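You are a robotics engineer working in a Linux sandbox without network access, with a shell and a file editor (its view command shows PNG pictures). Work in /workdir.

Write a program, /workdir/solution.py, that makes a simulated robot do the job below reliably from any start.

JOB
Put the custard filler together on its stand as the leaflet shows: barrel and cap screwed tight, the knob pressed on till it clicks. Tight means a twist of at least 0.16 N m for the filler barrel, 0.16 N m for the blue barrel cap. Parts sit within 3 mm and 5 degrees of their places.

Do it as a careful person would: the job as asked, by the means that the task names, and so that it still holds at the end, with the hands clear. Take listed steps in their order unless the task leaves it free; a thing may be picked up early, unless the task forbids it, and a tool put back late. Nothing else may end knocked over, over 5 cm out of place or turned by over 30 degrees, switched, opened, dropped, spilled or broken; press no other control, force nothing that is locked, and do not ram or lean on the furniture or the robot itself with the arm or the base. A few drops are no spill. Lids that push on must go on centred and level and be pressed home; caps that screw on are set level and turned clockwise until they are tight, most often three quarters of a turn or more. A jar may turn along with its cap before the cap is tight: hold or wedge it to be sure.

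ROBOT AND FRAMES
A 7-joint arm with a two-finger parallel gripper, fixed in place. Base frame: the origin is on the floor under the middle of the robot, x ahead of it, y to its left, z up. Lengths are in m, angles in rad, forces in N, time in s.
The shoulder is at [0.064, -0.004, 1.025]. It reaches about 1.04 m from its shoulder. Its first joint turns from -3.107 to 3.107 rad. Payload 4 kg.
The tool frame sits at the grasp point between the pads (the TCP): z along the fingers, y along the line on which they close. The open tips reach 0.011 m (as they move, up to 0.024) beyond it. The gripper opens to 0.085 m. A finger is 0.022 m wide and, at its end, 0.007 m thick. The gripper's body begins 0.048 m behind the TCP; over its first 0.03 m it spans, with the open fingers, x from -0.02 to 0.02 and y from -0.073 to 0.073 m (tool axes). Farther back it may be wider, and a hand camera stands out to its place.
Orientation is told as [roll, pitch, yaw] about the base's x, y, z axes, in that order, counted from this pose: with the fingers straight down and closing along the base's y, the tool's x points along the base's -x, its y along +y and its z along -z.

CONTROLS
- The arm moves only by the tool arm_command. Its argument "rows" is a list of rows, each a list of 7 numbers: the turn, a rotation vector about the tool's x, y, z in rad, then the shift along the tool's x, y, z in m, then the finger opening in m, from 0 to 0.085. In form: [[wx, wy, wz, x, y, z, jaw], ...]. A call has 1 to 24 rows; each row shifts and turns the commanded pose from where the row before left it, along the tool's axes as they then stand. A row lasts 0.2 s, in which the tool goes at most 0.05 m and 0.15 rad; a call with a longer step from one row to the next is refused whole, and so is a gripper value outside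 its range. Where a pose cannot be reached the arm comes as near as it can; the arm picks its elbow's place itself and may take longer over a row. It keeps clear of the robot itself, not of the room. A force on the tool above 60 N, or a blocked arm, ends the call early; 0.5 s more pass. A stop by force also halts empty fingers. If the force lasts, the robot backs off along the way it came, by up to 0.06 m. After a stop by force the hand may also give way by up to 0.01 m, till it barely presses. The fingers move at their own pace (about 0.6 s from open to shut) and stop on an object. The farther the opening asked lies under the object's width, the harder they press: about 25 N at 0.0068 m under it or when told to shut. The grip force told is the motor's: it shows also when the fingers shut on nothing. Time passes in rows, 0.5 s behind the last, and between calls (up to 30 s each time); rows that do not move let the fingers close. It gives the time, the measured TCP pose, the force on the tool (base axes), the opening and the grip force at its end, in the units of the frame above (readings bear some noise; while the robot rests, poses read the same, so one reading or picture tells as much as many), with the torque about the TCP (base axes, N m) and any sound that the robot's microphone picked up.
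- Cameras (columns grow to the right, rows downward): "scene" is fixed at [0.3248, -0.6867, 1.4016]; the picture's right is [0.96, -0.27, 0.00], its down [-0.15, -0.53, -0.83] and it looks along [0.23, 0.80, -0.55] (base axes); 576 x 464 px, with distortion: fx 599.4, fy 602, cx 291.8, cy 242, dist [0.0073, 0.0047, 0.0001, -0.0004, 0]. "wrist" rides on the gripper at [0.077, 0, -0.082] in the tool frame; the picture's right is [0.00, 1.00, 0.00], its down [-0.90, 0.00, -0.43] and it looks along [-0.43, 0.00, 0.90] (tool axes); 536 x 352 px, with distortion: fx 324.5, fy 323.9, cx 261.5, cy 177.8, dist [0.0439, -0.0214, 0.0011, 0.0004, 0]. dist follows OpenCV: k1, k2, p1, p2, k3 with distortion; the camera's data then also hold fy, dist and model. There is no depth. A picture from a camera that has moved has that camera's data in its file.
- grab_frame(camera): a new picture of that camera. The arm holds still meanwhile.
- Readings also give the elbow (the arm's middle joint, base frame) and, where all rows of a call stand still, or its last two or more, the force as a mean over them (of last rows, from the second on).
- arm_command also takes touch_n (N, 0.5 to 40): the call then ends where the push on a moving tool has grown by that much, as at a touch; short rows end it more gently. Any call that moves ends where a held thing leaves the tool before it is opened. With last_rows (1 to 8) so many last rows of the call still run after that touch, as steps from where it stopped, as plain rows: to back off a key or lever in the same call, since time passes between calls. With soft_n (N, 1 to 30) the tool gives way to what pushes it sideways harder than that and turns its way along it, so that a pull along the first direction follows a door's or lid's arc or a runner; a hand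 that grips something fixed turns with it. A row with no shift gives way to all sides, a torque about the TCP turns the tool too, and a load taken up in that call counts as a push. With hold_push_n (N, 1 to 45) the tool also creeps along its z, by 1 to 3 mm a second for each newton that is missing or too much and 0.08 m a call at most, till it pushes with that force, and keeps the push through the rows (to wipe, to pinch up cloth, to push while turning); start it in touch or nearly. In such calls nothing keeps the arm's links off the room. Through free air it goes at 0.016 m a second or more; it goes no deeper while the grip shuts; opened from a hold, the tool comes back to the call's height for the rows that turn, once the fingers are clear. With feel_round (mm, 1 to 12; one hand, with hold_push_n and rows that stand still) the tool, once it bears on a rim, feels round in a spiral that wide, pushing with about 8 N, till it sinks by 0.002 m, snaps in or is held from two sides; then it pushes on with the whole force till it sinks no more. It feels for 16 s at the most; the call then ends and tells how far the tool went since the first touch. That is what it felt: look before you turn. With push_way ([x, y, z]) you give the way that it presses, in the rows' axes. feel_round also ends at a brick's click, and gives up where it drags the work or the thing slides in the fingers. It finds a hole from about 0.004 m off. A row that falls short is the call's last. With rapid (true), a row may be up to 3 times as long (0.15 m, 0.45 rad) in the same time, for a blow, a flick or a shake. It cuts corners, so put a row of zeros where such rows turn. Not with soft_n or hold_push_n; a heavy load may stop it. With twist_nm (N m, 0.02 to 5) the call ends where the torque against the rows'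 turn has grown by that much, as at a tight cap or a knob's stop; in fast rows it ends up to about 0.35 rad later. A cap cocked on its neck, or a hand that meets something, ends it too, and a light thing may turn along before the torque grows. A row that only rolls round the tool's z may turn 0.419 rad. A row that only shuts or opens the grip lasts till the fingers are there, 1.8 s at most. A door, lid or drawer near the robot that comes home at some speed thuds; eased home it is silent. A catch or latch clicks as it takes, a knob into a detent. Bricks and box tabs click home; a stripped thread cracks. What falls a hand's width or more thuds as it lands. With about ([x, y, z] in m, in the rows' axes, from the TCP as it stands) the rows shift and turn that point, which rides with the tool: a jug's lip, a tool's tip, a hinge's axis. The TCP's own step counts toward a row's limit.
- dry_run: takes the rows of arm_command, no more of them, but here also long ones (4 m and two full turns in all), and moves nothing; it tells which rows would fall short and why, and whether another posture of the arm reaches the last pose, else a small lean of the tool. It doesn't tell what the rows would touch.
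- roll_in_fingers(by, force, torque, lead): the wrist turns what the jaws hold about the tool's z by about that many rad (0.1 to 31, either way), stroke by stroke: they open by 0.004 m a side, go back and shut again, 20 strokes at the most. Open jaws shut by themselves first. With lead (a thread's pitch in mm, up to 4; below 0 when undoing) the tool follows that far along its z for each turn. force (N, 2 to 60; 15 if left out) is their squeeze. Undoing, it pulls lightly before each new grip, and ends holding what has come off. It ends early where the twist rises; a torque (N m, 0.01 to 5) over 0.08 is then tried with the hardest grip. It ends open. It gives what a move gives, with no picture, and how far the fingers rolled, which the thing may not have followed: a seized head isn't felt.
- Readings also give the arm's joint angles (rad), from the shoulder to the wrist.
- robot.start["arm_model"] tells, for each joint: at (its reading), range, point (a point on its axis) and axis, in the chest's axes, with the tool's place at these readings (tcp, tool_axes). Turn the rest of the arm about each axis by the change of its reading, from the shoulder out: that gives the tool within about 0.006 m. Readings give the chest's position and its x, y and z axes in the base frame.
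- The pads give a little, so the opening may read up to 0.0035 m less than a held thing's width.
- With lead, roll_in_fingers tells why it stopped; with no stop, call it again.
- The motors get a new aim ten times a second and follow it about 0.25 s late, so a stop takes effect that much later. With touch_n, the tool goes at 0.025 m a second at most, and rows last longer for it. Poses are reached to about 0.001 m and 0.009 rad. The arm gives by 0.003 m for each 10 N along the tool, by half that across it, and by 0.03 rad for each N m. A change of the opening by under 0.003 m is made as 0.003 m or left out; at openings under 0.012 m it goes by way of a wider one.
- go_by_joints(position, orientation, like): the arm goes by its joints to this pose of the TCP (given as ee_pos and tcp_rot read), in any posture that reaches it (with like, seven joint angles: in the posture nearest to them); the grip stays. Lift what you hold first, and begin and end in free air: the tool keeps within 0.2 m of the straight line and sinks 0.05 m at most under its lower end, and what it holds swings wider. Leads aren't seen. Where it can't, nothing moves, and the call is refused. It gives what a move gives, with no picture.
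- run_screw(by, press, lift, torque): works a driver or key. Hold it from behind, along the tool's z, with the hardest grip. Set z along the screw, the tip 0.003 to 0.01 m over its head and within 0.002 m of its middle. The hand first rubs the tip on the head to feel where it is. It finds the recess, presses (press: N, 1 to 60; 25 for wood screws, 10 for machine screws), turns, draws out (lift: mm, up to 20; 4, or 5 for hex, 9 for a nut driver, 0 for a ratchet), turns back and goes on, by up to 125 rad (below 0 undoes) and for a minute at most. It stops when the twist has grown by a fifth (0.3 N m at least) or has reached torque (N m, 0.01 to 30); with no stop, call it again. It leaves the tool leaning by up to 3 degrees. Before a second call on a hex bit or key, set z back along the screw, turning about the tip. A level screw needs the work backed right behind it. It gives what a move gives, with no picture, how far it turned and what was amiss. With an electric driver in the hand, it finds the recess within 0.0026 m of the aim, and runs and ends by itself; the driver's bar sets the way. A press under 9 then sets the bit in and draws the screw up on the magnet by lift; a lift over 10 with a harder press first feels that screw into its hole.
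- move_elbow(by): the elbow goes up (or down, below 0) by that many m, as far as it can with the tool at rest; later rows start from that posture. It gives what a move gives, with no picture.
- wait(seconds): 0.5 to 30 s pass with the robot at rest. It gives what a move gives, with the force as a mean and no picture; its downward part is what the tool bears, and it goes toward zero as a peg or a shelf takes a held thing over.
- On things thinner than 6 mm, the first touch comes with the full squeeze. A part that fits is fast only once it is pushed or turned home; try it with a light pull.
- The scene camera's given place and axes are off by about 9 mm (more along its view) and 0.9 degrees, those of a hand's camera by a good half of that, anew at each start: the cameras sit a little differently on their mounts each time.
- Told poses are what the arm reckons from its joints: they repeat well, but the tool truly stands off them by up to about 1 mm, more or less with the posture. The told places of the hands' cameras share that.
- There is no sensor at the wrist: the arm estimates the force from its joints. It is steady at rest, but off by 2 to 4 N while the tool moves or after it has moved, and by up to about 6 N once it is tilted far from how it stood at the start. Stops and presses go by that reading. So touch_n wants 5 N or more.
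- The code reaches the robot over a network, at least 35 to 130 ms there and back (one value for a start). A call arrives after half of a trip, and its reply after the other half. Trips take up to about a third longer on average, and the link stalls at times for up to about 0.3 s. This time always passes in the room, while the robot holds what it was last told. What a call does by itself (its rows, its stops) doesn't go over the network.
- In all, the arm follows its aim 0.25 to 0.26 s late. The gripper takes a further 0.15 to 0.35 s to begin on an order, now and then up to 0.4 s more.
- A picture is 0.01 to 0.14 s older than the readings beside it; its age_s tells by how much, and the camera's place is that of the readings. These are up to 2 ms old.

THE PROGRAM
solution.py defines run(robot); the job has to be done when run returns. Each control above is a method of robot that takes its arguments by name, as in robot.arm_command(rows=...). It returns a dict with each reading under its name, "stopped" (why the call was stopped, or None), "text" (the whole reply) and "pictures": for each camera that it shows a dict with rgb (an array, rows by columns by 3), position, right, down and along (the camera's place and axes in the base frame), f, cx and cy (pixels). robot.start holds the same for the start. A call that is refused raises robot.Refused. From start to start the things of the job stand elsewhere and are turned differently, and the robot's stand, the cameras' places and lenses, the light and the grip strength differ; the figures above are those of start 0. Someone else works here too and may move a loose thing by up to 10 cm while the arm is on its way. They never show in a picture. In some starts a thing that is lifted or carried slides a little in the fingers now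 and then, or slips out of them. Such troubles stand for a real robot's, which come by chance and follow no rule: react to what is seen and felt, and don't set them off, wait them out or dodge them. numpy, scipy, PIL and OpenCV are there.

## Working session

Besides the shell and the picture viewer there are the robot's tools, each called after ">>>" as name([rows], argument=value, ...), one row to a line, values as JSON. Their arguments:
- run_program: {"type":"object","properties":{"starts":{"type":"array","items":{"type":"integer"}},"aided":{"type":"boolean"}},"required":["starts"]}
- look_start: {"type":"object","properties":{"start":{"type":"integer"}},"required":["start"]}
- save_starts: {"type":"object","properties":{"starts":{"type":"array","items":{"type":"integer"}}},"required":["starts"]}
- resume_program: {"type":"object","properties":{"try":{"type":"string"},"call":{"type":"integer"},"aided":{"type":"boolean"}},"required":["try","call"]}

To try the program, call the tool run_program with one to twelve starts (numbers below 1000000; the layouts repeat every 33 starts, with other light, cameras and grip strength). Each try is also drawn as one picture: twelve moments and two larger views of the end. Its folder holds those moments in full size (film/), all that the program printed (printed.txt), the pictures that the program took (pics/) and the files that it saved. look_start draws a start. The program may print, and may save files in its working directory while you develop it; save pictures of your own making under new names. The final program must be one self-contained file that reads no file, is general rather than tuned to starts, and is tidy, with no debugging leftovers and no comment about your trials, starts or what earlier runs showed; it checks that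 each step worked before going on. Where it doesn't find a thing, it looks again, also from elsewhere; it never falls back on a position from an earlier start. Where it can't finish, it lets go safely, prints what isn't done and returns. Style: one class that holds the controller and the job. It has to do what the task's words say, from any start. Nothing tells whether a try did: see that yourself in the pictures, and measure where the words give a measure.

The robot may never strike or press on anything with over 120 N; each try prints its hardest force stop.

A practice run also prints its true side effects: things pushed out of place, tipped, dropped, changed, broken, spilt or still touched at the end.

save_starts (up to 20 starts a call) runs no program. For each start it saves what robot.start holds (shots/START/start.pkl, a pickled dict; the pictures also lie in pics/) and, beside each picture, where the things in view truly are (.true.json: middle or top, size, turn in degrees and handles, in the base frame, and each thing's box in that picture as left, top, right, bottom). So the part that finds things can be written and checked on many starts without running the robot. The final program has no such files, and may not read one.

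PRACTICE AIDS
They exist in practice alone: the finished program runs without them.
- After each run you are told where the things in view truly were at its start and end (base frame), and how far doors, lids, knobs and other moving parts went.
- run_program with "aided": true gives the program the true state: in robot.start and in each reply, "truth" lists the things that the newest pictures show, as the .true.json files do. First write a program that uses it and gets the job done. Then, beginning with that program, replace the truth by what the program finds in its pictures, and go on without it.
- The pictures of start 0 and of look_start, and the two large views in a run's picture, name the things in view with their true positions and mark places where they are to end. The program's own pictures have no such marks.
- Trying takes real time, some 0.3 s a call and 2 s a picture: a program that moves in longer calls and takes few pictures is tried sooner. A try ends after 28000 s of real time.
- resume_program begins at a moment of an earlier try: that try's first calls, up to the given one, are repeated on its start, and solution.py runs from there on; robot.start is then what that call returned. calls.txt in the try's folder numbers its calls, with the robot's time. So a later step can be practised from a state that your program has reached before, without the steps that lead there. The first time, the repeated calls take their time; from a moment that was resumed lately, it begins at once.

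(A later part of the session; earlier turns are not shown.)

```bash
cd /workdir && cat src/a_head.py src/b_geom.py
```

```text
"""Puts the custard filler together on its stand.

Every part is a solid of revolution. The hand camera is calibrated at the start; parts are
then found by fitting their outlines to several pictures, stood upright where they lie or
lean, and stacked on the stand's axis in the leaflet's order. Each step is checked by sight
and feel before the next one begins.

A pose of the hand is (position, rotation matrix); a pose of a part is (foot, axis).
"""
import itertools
from functools import lru_cache
from types import SimpleNamespace

import cv2
import numpy as np
from scipy.optimize import least_squares
from scipy.spatial.transform import Rotation

MM = 0.001
UP = np.array([0.0, 0.0, 1.0])
LEVEL, ANY_WAY = np.eye(3)[:2], np.eye(3)
OPEN = 0.085
TABLE_TOP = 0.8
BOARD_TOP = 0.808
NECK_TOP = 0.886
CAMERA_PLACE = np.array([0.077, 0.0, -0.082])
CAMERA_SIGHT = np.array([-0.43, 0.0, 0.903])
FOUND = 0.5     # the least score of a part that is searched for
SURE = 0.6      # the score at which the search need not go on
SEEN = 0.3      # the least share of a part's edges that shows where the part is
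PAINTED = 0.35  # the least share of its surface that shows its paint there

# Half sections in mm from the foot up: (radius, height, paint of the face that begins there).
SECTIONS = {
    "nozzle": [(0, 0, "brass"), (5, 0, "brass"), (11.5, 20, "brass"), (11.5, 36, "brass"),
               (19.5, 36, "brass"), (19.5, 44, "brass"), (11.5, 44, "brass"),
               (11.5, 49.3, "brass"), (8.2, 49.5, "brass"), (8.2, 45, "brass"), (0, 45, "brass")],
    "strainer": [(0, 8, "green"), (12.5, 8, "green"), (12.5, 0, "green"), (19.3, 0, "green"),
                 (19.3, 10.7, "green"), (13.3, 11.2, "pale"), (0, 11.2, "pale")],
    "barrel": [(21.3, 0, "pale"), (25, 0, "pale"), (25, 2.6, "blue"), (25, 13, "pale"),
               (25, 97.3, "pale"), (23, 98, "pale"), (21, 96.2, "pale"), (21, 34, "pale"),
               (16, 34, "pale"), (16, 31, "pale"), (21, 31, "pale")],
    "piston": [(0, 0, "pale"), (18, 0, "pale"), (20, 2, "pale"), (20, 5, "black"),
               (20, 8.8, "pale"), (20.2, 11.7, "pale"), (6, 12, "pale"), (6, 120, "pale"),
               (4.4, 122, "pale"), (0, 122, "pale")],
    "cap": [(6.4, 15, "blue"), (25.5, 15, "blue"), (25.5, 0, "blue"), (28.7, 0, "blue"),
            (28.9, 18.4, "blue"), (6.4, 19.2, "blue")],
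    "collar": [(6.4, 2, "red"), (8.5, 0, "red"), (12.9, 0, "red"), (12.9, 32, "red"),
               (8.5, 32, "red"), (6.4, 30, "red")],
    "knob": [(0, 12, "black"), (6.3, 12, "black"), (6.3, 0, "black"), (16.8, 0, "black"),
             (16.8, 12, "black"), (19.9, 16, "black"), (19.9, 24, "black"), (15.4, 30.8, "black"),
             (0, 30.8, "black")],
    "neck": [(12.3, 0, "pale"), (20.2, 0, "pale"), (20.2, 10.7, "pale"), (19, 12, "pale"),
             (13.8, 12, "pale"), (12.4, 10.3, "pale")],
    "holder": [(12.5, 0, "none"), (16.5, 0, "none"), (16.5, 39, "none"), (12.5, 39, "none")],
}
PAINTS = ["none", "brass", "green", "blue", "red", "black", "pale"]

# The parts in the leaflet's order. In mm: the foot's height over the neck's top where the part
# first rests and where it is home, how far it may be left to drop, how much higher it must stop
# to count as caught on a rim, and the band by which it is gripped with that band's width. In
# rad: how far the hand may lean on it as it goes on, and the angles from upright at which it may
# be let go on the board so that it stands, and so that it lies; it rests at the first of each.
PARTS = {name: SimpleNamespace(rests=rests * MM, home=home * MM, drop=drop * MM, caught=caught * MM,
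                               band=np.array(band) * MM, width=width * MM, lean=lean,
                               stands=stands, lies=lies)
         for name, rests, home, drop, caught, band, width, lean, stands, lies in [
             ("nozzle", -36, -36, 12, 14, (36, 44), 39, 1.2, (), (1.19, 1.5, 1.8)),
             ("strainer", 8, 8, 2.5, 3.8, (0, 11), 39, 0.45, (0, 0.35, 0.7), (1.57,)),
             ("barrel", -3, -12, 4, 7, (14, 97), 50, 0.45, (0,), (1.57,)),
             ("piston", 22, 22, 8, 14, (14, 120), 12, 0.65, (0,), (1.69,)),
             ("cap", 83, 74, 3, 7, (0, 18), 58, 0.45, (0, 0.35), (1.57,)),
             ("collar", 93, 93, 12, 14, (0, 32), 26, 0.65, (0, 0.25), (1.57,)),
             ("knob", 136, 132, 2, 5, (16, 24), 40, 0.45, (0, 0.25), (1.45,))]}
SCREWED = ("barrel", "cap")
THREAD_PITCH = 0.003
TIGHT_NM = 0.16
FIRM_NM = 1.5 * TIGHT_NM
MOST_SETBACKS = 15
MOST_SECONDS = 3600

# Boxes, by low and high corner, in the frame of the stand (x away from the robot, z from the
# floor) and of the board, on which the leaflet and the nozzle's holder stand.
STAND_BOXES = [((-0.055, -0.075, 0.8), (0.055, 0.075, 0.814)),
               ((-0.035, -0.05, 0.8), (0.035, 0.05, 0.874))]
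BOARD_BOX = ((-0.12, -0.28, 0.7), (0.12, 0.28, BOARD_TOP))
BACK_CLUTTER = ((0.15, -1.0, 0.8), (1.0, 1.0, 0.89))
LEAFLET_FOOT, LEAFLET_LEAN, LEAFLET_HALF_WIDTH, LEAFLET_TOP = 0.137, 0.46, 0.212, 1.067
HOLDER_PLACE = np.array([0.05, 0.13, BOARD_TOP])


# ---------------------------------------------------------------- geometry

def unit(v):
    v = np.asarray(v, float)
    return v / np.maximum(np.linalg.norm(v, axis=-1, keepdims=True), 1e-12)


def turn(vector):
    """Rotation matrix of a rotation vector."""
    return cv2.Rodrigues(np.asarray(vector, float))[0]


def turn_of(matrix):
    """Rotation vector of a rotation matrix."""
    return Rotation.from_matrix(matrix).as_rotvec()


def wrap(angle):
    return (angle + np.pi) % (2 * np.pi) - np.pi


def angle_between(a, b):
    return float(np.arctan2(np.linalg.norm(np.cross(a, b)), np.dot(a, b)))


def swing(a, b):
    """The shortest rotation vector that takes direction a to direction b."""
    axis = np.cross(a, b)
    if np.linalg.norm(axis) < 1e-9:
        axis = square_to(a)
    return unit(axis) * angle_between(a, b)


def square_to(axis):
    return unit(np.cross(axis, np.eye(3)[np.argmin(np.abs(axis))]))


def hand_down(heading, lean=0.0):
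    """Fingers down, the camera's side toward the heading; a lean points them that way too."""
    return turn(UP * heading) @ np.diag([1.0, -1.0, -1.0]) @ turn([0, lean, 0])


def leaning_out(rotation, heading, lean):
    return hand_down(heading, lean) @ hand_down(heading).T @ rotation


HOME = np.array([0.45, 0.0, 1.18]), hand_down(0)
WRIST_STRAIGHT = np.array([0.65, 0.0, 1.4]), hand_down(0, 1.3)


def pose_to_see(target, distance, rotation):
    """The hand's pose, so turned, that has the target in the middle of the camera's picture."""
    return target - rotation @ (CAMERA_PLACE + distance * CAMERA_SIGHT), rotation


def swing_and_heading(pose):
    """Splits a hand's rotation, counting the heading so that the wrist joint need not wrap."""
    position, rotation = pose
    lean = swing(-UP, rotation[:, 2])
    side = turn(-lean) @ rotation[:, 0]
    outward = np.arctan2(position[1], position[0])
    return lean, outward + wrap(np.arctan2(side[1], side[0]) - outward)


def poses_between(start, goal, step, turn_step):
    (lean0, heading0), (lean1, heading1) = swing_and_heading(start), swing_and_heading(goal)
    shift = goal[0] - start[0]
    angle = np.linalg.norm(lean1 - lean0) + abs(heading1 - heading0)
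    count = int(np.ceil(max(np.linalg.norm(shift) / step, angle / turn_step, 1)))
    return [(start[0] + u * shift,
             turn(lean0 + u * (lean1 - lean0)) @ hand_down(heading0 + u * (heading1 - heading0)))
            for u in np.arange(1, count + 1) / count]


def rows_through(start, poses, jaw):
    return [[*map(float, turn_of(r0.T @ r1)), *map(float, r0.T @ (p1 - p0)), float(jaw)]
            for (p0, r0), (p1, r1) in zip([start] + poses, poses)]


def to_base(hand, part_pose):
    return hand[0] + hand[1] @ part_pose[0], hand[1] @ part_pose[1]


def to_hand(hand, part_pose):
    return hand[1].T @ (part_pose[0] - hand[0]), hand[1].T @ part_pose[1]


# ---------------------------------------------------------------- solids

@lru_cache(maxsize=None)
def shape(name):
    """A part's section, with maps over (height, radius) of signed distance and nearest paint."""
    corners = np.array([corner[:2] for corner in SECTIONS[name]]) * MM
    paints = np.array([PAINTS.index(corner[2]) for corner in SECTIONS[name]])
    radius, height = corners.max(0)
    cell, rim = 0.25 * MM, 0.01
    grid = np.stack(np.meshgrid(np.arange(0, radius + rim, cell),
                                np.arange(-rim, height + rim, cell)), -1)
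    distances, inside = [], np.zeros(grid.shape[:2], bool)
    for a, b in zip(corners, np.roll(corners, -1, 0)):
        along = np.clip((grid - a) @ (b - a) / np.sum((b - a) ** 2), 0, 1)
        distance = np.linalg.norm(grid - a - along[..., None] * (b - a), axis=-1)
        distances.append(distance + (a[0] == b[0] == 0))
        if a[1] != b[1]:
            crossing = a[0] + (grid[..., 1] - a[1]) * (b[0] - a[0]) / (b[1] - a[1])
            inside ^= ((a[1] > grid[..., 1]) != (b[1] > grid[..., 1])) & (grid[..., 0] < crossing)
    return SimpleNamespace(corners=corners, radius=radius, height=height, cell=cell, rim=rim,
                           distance=np.min(distances, 0) * np.where(inside, -1, 1),
                           paint=paints[np.argmin(distances, 0)], paints=paints)


def section_lookup(name, radius, height):
    """Signed distance to the part, and the paint there, at places in its own section."""
    s = shape(name)
    r = np.minimum(radius, s.radius + s.rim - 2 * s.cell)
    z = np.clip(height, -s.rim, s.height + s.rim - 2 * s.cell)
    index = ((z + s.rim) / s.cell + 0.5).astype(int), (r / s.cell + 0.5).astype(int)
    return s.distance[index] + np.hypot(radius - r, height - z), s.paint[index]


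def part_distance(points, name, pose):
    offset = points - pose[0]
    height = offset @ pose[1]
    radius = np.sqrt(np.maximum(np.sum(offset ** 2, -1) - height ** 2, 0))
    return section_lookup(name, radius, height)[0]


def box_distance(points, box):
    low, high = np.array(box)
    beyond = np.abs(points - (low + high) / 2) - (high - low) / 2
    return np.linalg.norm(np.maximum(beyond, 0), axis=-1) + np.minimum(beyond.max(-1), 0)


def middle(name, pose):
    return pose[0] + pose[1] * shape(name).height / 2


def part_points(name, pose, spacing=0.006):
    """Points all over a part's surface."""
    corners = shape(name).corners
    section = np.vstack([np.linspace(a, b, int(np.linalg.norm(b - a) / spacing) + 1, False)
                         for a, b in zip(corners, np.roll(corners, -1, 0))])
    x = square_to(pose[1])
    angles = np.linspace(0, 2 * np.pi, 20, False)[:, None]
    spokes = np.cos(angles) * x + np.sin(angles) * np.cross(pose[1], x)
    points = section[:, :1, None] * spokes + section[:, 1:, None] * pose[1]
    return pose[0] + points.reshape(-1, 3)


def tip_reach(opening):
    """How far the finger tips stand beyond the TCP; they swing on parallel links."""
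    return np.sqrt(0.05715 ** 2 - (opening / 2 - 0.0049) ** 2) - 0.0325


def finger_boxes(opening):
    """The pad, back and links of both fingers, in the tool's axes."""
    y, tip = opening / 2, tip_reach(opening)
    boxes = [((-0.011, y, tip - 0.0375), (0.011, y + 0.007, tip)),
             ((-0.011, y + 0.007, tip - 0.022), (0.011, y + 0.013, tip - 0.007)),
             ((-0.0135, y + 0.005, tip - 0.04), (0.0135, y + 0.019, tip - 0.022)),
             ((-0.0135, y + 0.003, tip - 0.052), (0.0135, y + 0.028, tip - 0.04))]
    for u in (0.0, 0.25, 0.5, 0.75):
        z = (tip - 0.04) * (1 - u) - 0.072 * u
        inner = (y + 0.001) * (1 - u) + 0.002 * u
        boxes.append(((-0.0195, inner, z - 0.012), (0.0195, max(y + 0.031, 0.052 * u + 0.02), z)))
    mirrored = [((lo[0], -hi[1], lo[2]), (hi[0], -lo[1], hi[2])) for lo, hi in boxes]
    return boxes + mirrored


@lru_cache(maxsize=None)
def hand_points(opening_mm):
    """Points all over the fingers, palm, camera and wrist, in the tool's axes."""
    body = [((-0.02, -0.03, -0.08), (0.02, 0.03, -0.048)),
            ((-0.02, -0.068, -0.09), (0.02, 0.068, -0.065)),
            ((0.066, -0.018, -0.125), (0.11, 0.018, -0.08)),
            ((0.04, -0.008, -0.13), (0.07, 0.008, -0.105)),
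            ((-0.07, -0.022, -0.128), (-0.04, 0.022, -0.068)),
            ((0.04, -0.048, -0.2), (0.088, 0.048, -0.135))]
    clouds = []
    for boxes, spacing in ((finger_boxes(opening_mm * MM), 0.006), (body, 0.011)):
        for low, high in boxes:
            ticks = [np.linspace(a, b, int((b - a) / spacing) + 2) for a, b in zip(low, high)]
            grid = np.stack(np.meshgrid(*ticks), -1).reshape(-1, 3)
            clouds.append(grid[box_distance(grid, (low, high)) > -1e-6])
    angles = np.linspace(0, 2 * np.pi, 20, False)
    for z in np.arange(-0.078, -0.38, -0.016):
        radius = np.interp(-z, [0.078, 0.094, 0.24, 0.27], [0.036, 0.047, 0.047, 0.062])
        clouds.append(np.c_[radius * np.cos(angles), radius * np.sin(angles), np.full(20, z)])
    points = np.vstack(clouds)
    return points[np.unique(np.round(points / 0.005), axis=0, return_index=True)[1]]


# ---------------------------------------------------------------- the arm's kinematics

def arm_chain(model, joints):
    """The tool's pose and its Jacobian at these joint angles."""
    rotation, shift = np.eye(3), model.origin
    points, axes = [], []
    for point, axis, angle in zip(model.points, model.axes, joints - model.at):
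        points.append(shift + rotation @ point)
        axes.append(rotation @ axis)
        rotation = rotation @ turn(axis * angle)
        shift = points[-1] - rotation @ point
    tcp = shift + rotation @ model.tcp
    jacobian = np.hstack([np.cross(axes, tcp - np.array(points)), axes]).T
    return (tcp, rotation @ model.tool), jacobian


def arm_posture(model, pose):
    """Elbow-up joint angles that reach the pose well inside their ranges, or None."""
    outward = np.arctan2(pose[0][1], pose[0][0])
    joints = np.array([outward, 0.6, 0, 1.4, 0, 1.1, swing_and_heading(pose)[1] - outward])
    low, high = model.range[:, 0] + 0.12, model.range[:, 1] - 0.12
    low[3] = 0.35
    for _ in range(30):
        (tcp, tool), jacobian = arm_chain(model, joints)
        error = np.r_[pose[0] - tcp, cv2.Rodrigues(pose[1] @ tool.T)[0].ravel()]
        if np.abs(error).max() < 0.001:
            return joints
        jacobian[:, 2] *= 0.3
        step = jacobian.T @ np.linalg.solve(jacobian @ jacobian.T + 1e-4 * np.eye(6), error)
        step[2] *= 0.3
        joints = np.clip(joints + step / max(1, np.abs(step).max() / 0.4), low, high)
    return None
```

```bash
cd /workdir && cat src/c_vision.py src/d_fit.py
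```

```text
# ---------------------------------------------------------------- pictures

def project(view, points):
    """Pixels and depths of points of the base frame."""
    local = (points - view.position) @ view.axes
    depth = np.maximum(local[..., 2:], 1e-3)
    return local[..., :2] / depth * view.focal + view.centre, local[..., 2]


def sample(image, pixels):
    """The image, interpolated at a two-dimensional array of pixels."""
    return cv2.remap(image, pixels.astype(np.float32), None, cv2.INTER_LINEAR,
                     borderMode=cv2.BORDER_REPLICATE)


def on_picture(view, pixels, margin=4):
    size = np.array(view.rgb.shape[1::-1])
    return np.all((pixels > margin) & (pixels < size - 1 - margin), -1)


def find_edges(image, pixels, normals, reach):
    """Along each normal: the offset to the likeliest edge within reach, and its strength."""
    steps = np.arange(-reach - 1.5, reach + 1.75, 0.5)
    line = sample(image, pixels[:, None] + steps[:, None] * normals[:, None])
    slope = np.linalg.norm(line[:, 2:] - line[:, :-2], axis=-1)
    left, here, right = slope[:, :-2], slope[:, 1:-1], slope[:, 2:]
    steps = steps[2:-2]
    merit = (here >= left) * (here > right) * here / (here + 12) * np.exp(-(steps / reach) ** 2)
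    best = np.arange(len(pixels)), merit.argmax(1)
    bend = np.minimum(left[best] - 2 * here[best] + right[best], -1e-6)
    offset = steps[best[1]] + 0.25 * np.clip((left[best] - right[best]) / bend, -1, 1)
    return offset, here[best] * (merit[best] > 0)


def edge_equations(view, points, tangents, pivot, reach):
    """How a small shift and turn of the points about the pivot moves their picture across
    itself, how far it should move to meet the edges, and how clear these are (0 to 1).
    Close to the camera, several pixels count as one."""
    pixels, depth = project(view, points)
    zoom = np.maximum(0.125 / depth, 1)[:, None]
    along = unit(project(view, points + 1e-4 * tangents)[0] - pixels)
    normals = np.c_[-along[:, 1], along[:, 0]]
    offset, strength = find_edges(view.smooth, pixels, normals * zoom, reach)
    across = np.c_[normals * view.focal, -np.sum(normals * (pixels - view.centre), 1)]
    across = across / (zoom * depth[:, None]) @ view.axes.T
    return (np.c_[across, np.cross(points - pivot, across)], offset,
            strength ** 2 / (strength ** 2 + 5.0 ** 2))


def robust_step(matrix, offsets, weights, scale, stiffness):
    """Least squares that disregards outliers; the stiffness holds back what is poorly seen."""
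    step = np.zeros(matrix.shape[1])
    for widen in (3, 2, 1, 1, 1):
        trust = weights / (1 + ((offsets - matrix @ step) / (scale * widen)) ** 2) ** 2
        step = np.linalg.solve(matrix.T @ (matrix * trust[:, None]) + np.diag(stiffness),
                               matrix.T @ (offsets * trust))
    return step


def line_points(lines, spacing):
    """Points and tangents along straight lines, their ends left out."""
    points, tangents = [], []
    for a, b in np.array(lines, float):
        count = int(np.linalg.norm(b - a) / spacing) + 1
        points.append(a + (np.arange(count)[:, None] + 0.5) / count * (b - a))
        tangents.append(np.tile(unit(b - a), (count, 1)))
    return np.vstack(points), np.vstack(tangents)


def blot(mask, view, points):
    """Marks the pixels that a convex thing with these corners hides."""
    hull = cv2.convexHull(np.clip(project(view, points)[0], -3000, 3000).astype(np.int32))
    cv2.fillConvexPoly(mask, hull, 1)
    cv2.polylines(mask, [hull], True, 1, 7)


def matched_rays(views):
    """Rays to the same feature in two pictures: both pictures' numbers, both rays."""
    features = []
    for view in views:
        grey = cv2.createCLAHE(2.0, (6, 4)).apply(cv2.cvtColor(view.rgb, cv2.COLOR_RGB2GRAY))
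        mask = np.full(grey.shape, 255, np.uint8)
        mask[210:, :160] = mask[210:, 360:] = 0
        sift = cv2.SIFT_create(1500, contrastThreshold=0.015, enable_precise_upscale=True)
        keys, looks = sift.detectAndCompute(grey, mask)
        flat = (np.array([key.pt for key in keys]) - view.centre) / view.focal
        features.append((unit(np.c_[flat, np.ones(len(flat))]), looks))
    matches = np.array([
        (i, j, *features[i][0][best.queryIdx], *features[j][0][best.trainIdx])
        for i, j in itertools.combinations(range(len(views)), 2)
        for best, second in cv2.BFMatcher().knnMatch(features[i][1], features[j][1], k=2)
        if best.distance < 0.75 * second.distance])
    return matches[:, 0].astype(int), matches[:, 1].astype(int), matches[:, 2:5], matches[:, 5:]


def calibrate(views):
    """How the camera truly sits on its mount: a turn and a shift in its own axes.

    Rays to features seen from several poses have to meet, and the open fingers, which stand
    out in the mean of the pictures, have to show where they are.
    """
    first, second, rays_a, rays_b = matched_rays(views)
    axes = np.array([view.told_axes for view in views])
    places = np.array([view.told_position for view in views])

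    def ray_misses(mount):
        turned, shifted = axes @ turn(mount[:3]), places + axes @ mount[3:]
        a = np.einsum("nij,nj->ni", turned[first], rays_a)
        b = np.einsum("nij,nj->ni", turned[second], rays_b)
        base = shifted[second] - shifted[first]
        plane_a, plane_b, square = np.cross(base, a), np.cross(base, b), np.cross(a, b)
        miss = np.sum(plane_a * b, 1) / np.sqrt(np.sum(plane_a ** 2 + plane_b ** 2, 1))
        return miss * views[0].focal[0], np.sum(plane_b * square, 1) / np.sum(square ** 2, 1)

    mount = np.zeros(6)
    miss, distance = ray_misses(mount)
    near = (np.abs(miss) < 25) & (distance > 0.1) & (distance < 0.75)
    for scale in (4, 1, 0.4):
        mount = least_squares(lambda m: ray_misses(m)[0][near], mount, loss="cauchy",
                              f_scale=scale, x_scale=0.01).x
    if np.sum(np.abs(ray_misses(mount)[0][near]) < 1) < 80:
        return None

    seat_axes = Rotation.from_matrix([v.hand[1].T @ v.told_axes for v in views]).mean().as_matrix()
    seat = np.mean([v.hand[1].T @ (v.told_position - v.hand[0]) for v in views], 0)
    mean = np.mean([view.smooth for view in views], 0)
    half = np.mean([view.opening for view in views]) / 2
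    points, tangents = line_points(
        [np.array(line) * [1, side, 1] for side in (-1, 1) for line in (
            [(-0.0106, half, 0.005), (-0.0106, half, -0.02)],
            [(-0.007, half, 0.011), (0.007, half, 0.011)],
            [(0.011, half + 0.0012, 0.0097), (0.011, half + 0.0032, 0.0097)])], 0.0005)

    def camera(m):
        return SimpleNamespace(position=seat + seat_axes @ m[3:], axes=seat_axes @ turn(m[:3]),
                               focal=views[0].focal, centre=views[0].centre)

    for reach in (10, 4, 2):
        pixels = project(camera(mount), points)[0]
        along = unit(project(camera(mount), points + 1e-4 * tangents)[0] - pixels)
        normals = np.c_[-along[:, 1], along[:, 0]]
        offset, strength = find_edges(mean, pixels, normals, reach)
        seen = on_picture(views[0], pixels) & (strength > 8)

        def misses(m):
            moved = np.sum((project(camera(m), points)[0] - pixels) * normals, 1)
            return np.r_[0.3 * ray_misses(m)[0][near], (moved - offset)[seen] * 2 / reach]

        mount = least_squares(misses, mount, loss="cauchy", f_scale=0.3, x_scale=0.01).x
    return mount


# ---------------------------------------------------------------- finding parts

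def outline(name, pose, eye, spacing):
    """Points and tangents of the part's edges and limbs that the part itself leaves in sight."""
    corners, (foot, axis) = shape(name).corners, pose
    eye_height = (eye - foot) @ axis
    outward = eye - foot - eye_height * axis
    eye_radius = np.linalg.norm(outward)
    x = outward / eye_radius if eye_radius > 1e-6 else square_to(axis)
    y = np.cross(axis, x)
    points, tangents, limbs = [], [], []
    for (r0, z0), (r1, z1) in zip(corners, np.roll(corners, -1, 0)):
        if r0 > 0:
            angles = np.linspace(0, 2 * np.pi, 2 * int(np.pi * r0 / spacing + 2), False)[:, None]
            points.append(foot + z0 * axis + r0 * (np.cos(angles) * x + np.sin(angles) * y))
            tangents.append(np.cos(angles) * y - np.sin(angles) * x)
        if z1 > z0:
            cosine = (r0 + (r1 - r0) / (z1 - z0) * (eye_height - z0)) / max(eye_radius, 1e-6)
            if abs(cosine) < 1:
                for side in (-1, 1):
                    spoke = cosine * x + side * np.sqrt(1 - cosine ** 2) * y
                    limbs.append((foot + z0 * axis + r0 * spoke, foot + z1 * axis + r1 * spoke))
    if limbs:
        limb_points, limb_tangents = line_points(limbs, spacing)
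        points.append(limb_points)
        tangents.append(limb_tangents)
    points, tangents = np.vstack(points), np.vstack(tangents)
    rays = rays_toward(eye, points, 0.001, 0.07)
    visible = np.flatnonzero(part_distance(rays, name, pose).min(1) > -0.25 * MM)
    cells = np.round(unit(points[visible] - eye) * np.linalg.norm(foot - eye) / spacing)
    apart = visible[np.sort(np.unique(cells @ [1e8, 1e4, 1], return_index=True)[1])]
    return points[apart], tangents[apart]


def rays_toward(eye, points, step, length):
    return points[:, None] + unit(eye - points)[:, None] * np.arange(step, length, step)[:, None]


def in_sight(view, points, others):
    """Which points are on the picture and hidden by neither the fingers nor the other parts."""
    seen = on_picture(view, project(view, points)[0])
    rays = rays_toward(view.position, points, 0.003, 0.13)
    for name, pose in others.items():
        near = np.linalg.norm(rays - middle(name, pose), axis=-1) < shape(name).height / 2 + 0.03
        hit = np.zeros(near.shape, bool)
        hit[near] = part_distance(rays[near], name, pose) < 0.001
        seen &= ~hit.any(1)
    if np.linalg.norm(points.mean(0) - view.hand[0]) > 0.12:
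        return seen & (sample(view.fingers, project(view, points[None])[0])[0] == 0)
    rays = (rays - view.hand[0]) @ view.hand[1]
    rays[..., 1] = np.abs(rays[..., 1])
    for box in finger_boxes(view.opening)[:8]:
        seen &= box_distance(rays, box).min(1) > 0.0012
    return seen


def fit_part(name, pose, views, others, reaches, ways=None):
    """Draws a pose onto the edges in the pictures; gives it with the share of edges that fit.

    With ways, the part only shifts along these directions, and does not tilt.
    """
    support = 0.0
    free = np.eye(6) if ways is None else np.hstack([ways, np.zeros_like(ways)])
    stiffness = np.repeat([0.002, 0.1], 3)[:len(free)] ** -2
    for reach in reaches:
        pivot, blocks = middle(name, pose), []
        for view in views:
            spacing = max(0.0012, 3 * np.linalg.norm(pivot - view.position) / view.focal[0])
            points, tangents = outline(name, pose, view.position, spacing)
            seen = in_sight(view, points, others)
            if seen.sum() > 10:
                blocks.append(edge_equations(view, points[seen], tangents[seen], pivot, reach))
        if not blocks:
            return pose, 0.0
        matrix, offsets, weights = (np.concatenate(block) for block in zip(*blocks))
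        step = robust_step(matrix @ free.T, offsets, weights, 0.25 + 0.2 * reach, stiffness) @ free
        axis = unit(turn(step[3:]) @ pose[1])
        pose = pivot + step[:3] - axis * shape(name).height / 2, axis
        support = np.sum(weights * (np.abs(offsets - matrix @ step) < 0.8)) / (len(weights) + 15)
    return pose, float(support)


def best_of_fits(name, poses, *how):
    return max((fit_part(name, pose, *how) for pose in poses), key=lambda fit: fit[1])


def ramp(value, zero, one):
    return np.clip((value - zero) / (one - zero), 0, 1)


def board_pixels(rgb):
    """Where the picture shows the yellow of the board."""
    red, green, blue = cv2.split(cv2.blur(rgb.astype(np.float32), (3, 3)) + 1)
    return (blue < 0.54 * green) & (red < 1.27 * green) & (red > 0.95 * green) & (green > 60)


def paint_maps(view, yellow):
    """For each paint, how well each pixel matches it. The board's yellow is the reference."""
    board = view.rgb[board_pixels(view.rgb)]
    exposure = np.median(board[:, 1]) / yellow[1] if len(board) > 8000 else 1.0
    colour = cv2.GaussianBlur(view.rgb.astype(np.float32), (0, 0), 0.8) + 2
    red, light, blue = cv2.split(np.log(colour / (yellow * exposure)).astype(np.float32))
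    warm, cool = red - light, blue - light
    plain = ramp(warm, -0.32, -0.22) * ramp(warm, 0.15, 0.06)
    grey = plain * ramp(cool, 0.35, 0.6)
    return np.stack([
        np.zeros_like(warm),
        ramp(warm - 0.3 * cool, 0.1, 0.27) * ramp(warm, 0.55, 0.42) * ramp(cool, 0.3, 0.1),
        ramp(warm, -0.2, -0.45) * ramp(cool, 0.85, 0.65),
        ramp(warm, -0.2, -0.4) * ramp(cool, 0.8, 1.0),
        ramp(warm, 0.35, 0.65) * ramp(cool, -0.6, -0.3),
        np.maximum(grey * ramp(light, -0.35, -0.7) * (0.35 + 0.65 * ramp(-light - 3 * warm, 1.05, 1.45)),
                   plain * ramp(light, -0.75, -1.05) * ramp(cool, 0.7, 0.55)),
        grey * ramp(light, -0.65, -0.3)], -1).astype(np.float16)


def painted_share(name, pose, views, others):
    """How much of the part's surface that is in sight shows the part's own paint."""
    points, matches = part_points(name, pose, 0.003), []
    height = (points - pose[0]) @ pose[1]
    paints = section_lookup(name, np.linalg.norm(np.cross(points - pose[0], pose[1]), axis=1), height)[1]
    for view in views:
        seen = part_distance(rays_toward(view.position, points, 0.001, 0.07), name, pose).min(1) > 0.2 * MM
        seen &= in_sight(view, points, others)
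        column, row = np.round(project(view, points[seen])[0]).astype(int).T
        matches += list(view.paints[row, column, paints[seen]])
    return float(np.sum(matches, dtype=float) / (len(matches) + 5))


@lru_cache(maxsize=None)
def templates(name):
    """For each angle of view: outline points, a step across the outline, the paints both sides."""
    pose, found = (np.zeros(3), UP), []
    for polar in np.radians(np.arange(0, 181, 5)):
        eye = middle(name, pose) + 0.3 * np.array([np.sin(polar) + 1e-3, 0, np.cos(polar)])
        points, tangents = outline(name, pose, eye, 0.001)
        chosen = np.linspace(0, len(points) - 1, 72).astype(int)
        points, sight = points[chosen], unit(points[chosen] - eye)
        across = unit(np.cross(tangents[chosen], sight))
        paints = []
        for side in (1, -1):
            rays = ((points + side * 0.0012 * across)[:, None]
                    + sight[:, None] * np.arange(-0.12, 0.12, 0.0005)[:, None])
            distance, paint = section_lookup(name, np.hypot(rays[..., 0], rays[..., 1]), rays[..., 2])
            first = np.argmax(distance < 0, 1)
            paints.append(paint[np.arange(72), first] * (distance.min(1) < 0))
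        found.append((points, across, *paints))
    return [np.array(column) for column in zip(*found)]


def score_poses(name, feet, axes, views, width):
    """How well the outline of each pose, looked at this far to both sides, meets the pictures."""
    total, count = 0.0, 0.0
    for view in views:
        to_eye = unit(view.position - feet - axes * shape(name).height / 2)
        cosine = np.sum(to_eye * axes, 1)
        x = unit(to_eye - cosine[:, None] * axes)
        frames = np.stack([x, np.cross(axes, x), axes], 1)
        which = np.round(np.degrees(np.arccos(np.clip(cosine, -1, 1))) / 5).astype(int)
        points, across, paint_a, paint_b = (column[which] for column in templates(name))
        pixels = project(view, feet[:, None] + np.hstack(
            [points + width * across, points - width * across]) @ frames)[0]
        seen = on_picture(view, pixels, 1) & (sample(view.fingers, pixels) == 0)
        index = np.where(seen[..., None], pixels + 0.5, 0).astype(int) @ [1, view.rgb.shape[1]]
        (a, b), seen = np.hsplit(index, 2), np.logical_and(*np.hsplit(seen, 2))
        paints, colours = view.paints.reshape(-1, len(PAINTS)), view.smooth.reshape(-1, 3)
        contrast = np.abs(colours[a] - colours[b]).sum(-1)
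        contrast = contrast / (contrast + 25)
        own_a, own_b = np.float32(paints[a, paint_a]), np.float32(paints[b, paint_b])
        border = own_a - paints[b, paint_a] + own_b - paints[a, paint_b]
        border = border / np.where(paint_a * paint_b > 0, 2, 1) * (0.6 + 0.4 * contrast)
        merit = np.where(paint_a == paint_b, (own_a + own_b) / 2 * (0.25 + contrast), border)
        total += np.sum((merit + 0.3 * contrast) * seen, 1)
        count += np.sum(0.15 + 0.85 * seen, 1)
    return total / (count + 10)


def lowest_height(name, feet, axes):
    """How low each pose reaches. The piston's rod, which may overhang the table, is left out."""
    radius, height = shape(name).corners[shape(name).corners[:, 1] < 0.1].T
    level = np.hypot(axes[:, :1], axes[:, 1:2])
    return feet[:, 2] + np.min(axes[:, 2:] * height - level * radius, 1)


def best_unlike(feet, axes, scores, count):
    """The numbers of the best poses, leaving out those that are much like a better one."""
    chosen, free = [], np.ones(len(feet), bool)
    while len(chosen) < count and free.any():
        best = np.argmax(np.where(free, scores, -9))
        chosen.append(best)
        free &= (axes @ axes[best] < 0.975) | (np.linalg.norm(feet - feet[best], axis=1) > 0.008)
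    return chosen


def jostled(name, feet, axes, children, spread, rng):
    """Each pose, followed by others that are shifted and tipped at random by about the spread."""
    count, height = len(feet) * children, shape(name).height
    size = spread * rng.uniform(0.2, 1.2, (count, 1)) * (np.arange(count) % children > 0)[:, None]
    pivot = height * np.clip(rng.uniform(-0.2, 1.1, (count, 1)), 0.05, 1)
    feet, axes = np.repeat(feet, children, 0), np.repeat(axes, children, 0)
    turned = unit(axes + size * rng.normal(size=(count, 3)) / np.clip(0.5 * height, 0.02, 0.04))
    return feet + pivot * (axes - turned) + 0.8 * size * rng.normal(size=(count, 3)), turned


def evolve_poses(name, feet, axes, views, prior, rng):
    """Improves the best of many guesses by random trials; gives a few scores with their poses."""
    for width, keep, children, spread in (
            (0.004, 48, 12, 0.005), (0.004, 40, 14, 0.004), (0.003, 24, 20, 0.003),
            (0.002, 16, 24, 0.002), (0.002, 10, 32, 0.0015), (0.0013, 8, 32, 0.001),
            (0.0013, 8, 32, 0.0006)):
        scores = score_poses(name, feet, axes, views, width) + prior(feet, axes)
        chosen = best_unlike(feet, axes, scores, keep)
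        feet, axes = jostled(name, feet[chosen], axes[chosen], children, spread, rng)
    scores = score_poses(name, feet, axes, views, 0.0013) + prior(feet, axes)
    return [(scores[k], (feet[k], axes[k])) for k in best_unlike(feet, axes, scores, 4)]


def score_fit(name, pose, support, views, prior):
    """One score for a pose, of how its paints and its edges fit and how likely it is."""
    feet, axes = pose[0][None], pose[1][None]
    return 0.55 * (score_poses(name, feet, axes, views, 0.0013) + prior(feet, axes))[0] + 0.45 * support


def best_fit(name, candidates, others):
    """Draws (pose, pictures, prior) candidates onto the edges; gives the best pose and its score."""
    best = None, 0.0
    for pose, views, prior in candidates:
        pose, support = fit_part(name, pose, views, others, (3, 2.5, 2, 1.5))
        score = score_fit(name, pose, support, views, prior)
        if score > best[1]:
            best = pose, score
    return best


def guess_poses(name, place, floors, rng, count=1500):
    """Poses in which the part would stand, lean or lie around this place, on these heights."""
    polar = np.abs(np.choose(rng.choice(5, count, p=[0.1, 0.2, 0.35, 0.25, 0.1]), [
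        np.zeros(count), rng.uniform(0.1, 0.55, count), rng.normal(PARTS[name].lies[0], 0.04, count),
        rng.normal(1.57, 0.25, count), rng.normal(np.pi, 0.2, count)]))
    heading = rng.uniform(-np.pi, np.pi, count)
    axes = np.c_[np.sin(polar) * np.cos(heading), np.sin(polar) * np.sin(heading), np.cos(polar)]
    s = shape(name)
    bulk = np.max((s.distance < 0) * np.arange(s.distance.shape[1]), 1) ** 2
    heights = rng.choice(len(bulk), (count, 1), p=bulk / bulk.sum()) * s.cell - s.rim
    feet = place - axes * heights + rng.normal(0, 0.004, (count, 3))
    feet[:, 2] += rng.choice(floors, count) - lowest_height(name, feet, axes)
    return feet, axes


def paint_peaks(name, views, grid, chance, heights, count):
    """The places of a level grid, 4 mm apart, where the pictures agree on the part's paint;
    those with the best chance first."""
    paint = np.bincount(shape(name).paints).argmax()
    best = np.full(grid.shape[:2], -1.0)
    for height in heights:
        total, seen = 0.0, 0.0
        for view in views:
            pixels = project(view, grid + UP * height)[0]
            sees = on_picture(view, pixels) & (sample(view.fingers, pixels) == 0)
            total += sees * sample(np.float32(view.paints[..., paint]), pixels)
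            seen += sees
        vote = total / (seen + 0.3)
        best = np.maximum(best, cv2.GaussianBlur(vote, (0, 0), shape(name).radius / 0.01)
                          - 0.8 * cv2.GaussianBlur(vote, (0, 0), 11))
    best = (best > 0.06) * best * chance
    places = []
    while len(places) < count and best.max() > 0:
        places.append(grid.reshape(-1, 3)[best.argmax()])
        best[np.linalg.norm(grid - places[-1], axis=-1) < 0.035] = -1
    return places


def find_rectangle(views, around, reach, half, yellow):
    """The frame of a rectangle on the table that is yellow, or not, unlike what surrounds it,
    and how well it fits (up to 1)."""
    cell = 0.004
    ticks = np.arange(-reach, reach, cell)
    flat = np.stack(np.meshgrid(ticks, ticks, [BOARD_TOP]), -1)[:, :, 0]
    grid = around[0] + flat @ around[1].T
    votes, seen = 0.0, 0.0
    for view in views:
        pixels, depth = project(view, grid)
        sees = on_picture(view, pixels) & (depth > 0) & (sample(view.fingers, pixels) == 0)
        votes += sees * sample(board_pixels(view.rgb).astype(np.float32), pixels)
        seen += sees
    evidence = np.where(votes > 0.25 * seen, 1, -1) * (seen > 0) * (1 if yellow else -1)
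    inner = 2 * np.round(np.array(half) / cell - 0.5).astype(int) + 1
    outer, best = inner + 10, (-np.inf,)
    for yaw in np.radians(np.arange(-90, 90, 1.0)):
        warp = cv2.getRotationMatrix2D((reach / cell, reach / cell), np.degrees(yaw), 1)
        turned = cv2.warpAffine(evidence.astype(np.float32), warp, evidence.shape)
        inside, both = (cv2.boxFilter(turned, -1, tuple(size.tolist()), normalize=False,
                                      borderType=cv2.BORDER_CONSTANT) for size in (inner, outer))
        fit = (inside / inner.prod() - (both - inside) / (outer.prod() - inner.prod())) / 2
        if fit.max() > best[0]:
            rotation = around[1] @ turn(UP * yaw)
            origin = around[0] + rotation @ (flat.reshape(-1, 3)[fit.argmax()] * [1, 1, 0])
            best = fit.max(), (origin, rotation)
    return best[1], best[0]


# ---------------------------------------------------------------- grips

@lru_cache(maxsize=None)
def grips(name):
    """Ways to hold a part: its pose in the hand, the hand's lean on it, and a cost."""
    part, found = PARTS[name], []
    low, high = part.band
    tip = tip_reach(part.width)
    stations = np.linspace(low + 0.012, high - 0.012, 4) if high > 0.05 else [(low + high) / 2]
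    leans = np.radians([8, 16, 24, 35, 45, 55, 65, 78, 90, 105, 120, 135, 145, 160])
    for lean, station, aside, depth in itertools.product(
            np.r_[0, leans, -leans, np.pi], stations, (0, -0.005, 0.005)[:3 if high - low < 0.02 else 1],
            np.array([0, 1.5, 3.5, 6, 9, 13, 18]) * MM):
        axis = np.array([np.sin(lean), 0, -np.cos(lean)])
        foot = np.array([aside, 0, tip - depth]) - station * axis
        line = foot + np.arange(low, high, 0.0005)[:, None] * axis
        on_pad = np.min([0.011 - np.abs(line[:, 0]), tip - line[:, 2], line[:, 2] - tip + 0.03], 0)
        contact = np.sum(ramp(on_pad, 0, 0.003)) * 0.0005
        if contact > 0.003 and on_pad.max() > 0.004:
            cost = 0.007 / contact + 0.3 * (lean < 0) + 100 * abs(aside) + abs(line[:, 2].min() - tip)
            found.append(SimpleNamespace(pose=(foot, axis), lean=abs(lean), cost=cost))
    return found


def hands_on(grip, pose):
    """The poses of the hand, all round the part's axis, that hold it so: places and rotations."""
    axis = pose[1]
    level = unit(np.cross(UP, axis)) if abs(axis[2]) < 0.9995 else unit(np.cross(axis, [1, 0, 0]))
    angles = np.linspace(0, 2 * np.pi, 36, False)[:, None]
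    sides = np.cos(angles) * level + np.sin(angles) * np.cross(axis, level)
    there = np.stack([np.tile(axis, (36, 1)), sides, np.cross(axis, sides)], -1)
    side = unit([0, 1, 0] - grip[1][1] * grip[1])
    rotations = there @ np.array([grip[1], side, np.cross(grip[1], side)])
    return pose[0] - rotations @ grip[0], rotations


def awkwardness(positions, rotations):
    """A cost for each pose of the hand; infinite where it is surely out of the question."""
    tilt = np.arccos(np.clip(-rotations[:, 2, 2], -1, 1))
    wrists = positions - 0.311 * rotations[:, :, 2]
    stretch = np.linalg.norm(wrists - [0.064, 0, 1.025], axis=1)
    inward = -np.sum(unit(positions[:, :2]) * rotations[:, :2, 0], 1)
    cost = (1.2 * tilt ** 2 + 2 * rotations[:, 2, 1] ** 2 + 0.5 * ramp(inward, 0.3, 1)
            + 0.6 * ramp(stretch, 0.68, 0.73))
    return np.where((tilt < 1.25) & (stretch < 0.73), cost, np.inf)


def right_way_up(name, pose):
    """The collar is the same from both ends: its upper or nearer end counts as its top."""
    if name == "collar" and pose[1] @ (UP - 0.3 * unit(pose[0] * [1, 1, 0])) < 0:
        return pose[0] + pose[1] * shape(name).height, -pose[1]
    return pose


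def way_up(rotation):
    """The steepest direction in which open fingers slide off what is between them."""
    return unit(UP - rotation[2, 1] * rotation[:, 1])


def shifted(pose, shift):
    return pose[0] + shift, pose[1]


def from_frame(frame, points):
    return frame[0] + np.asarray(points) @ frame[1].T


def in_frame(frame, points):
    return (points - frame[0]) @ frame[1]
```

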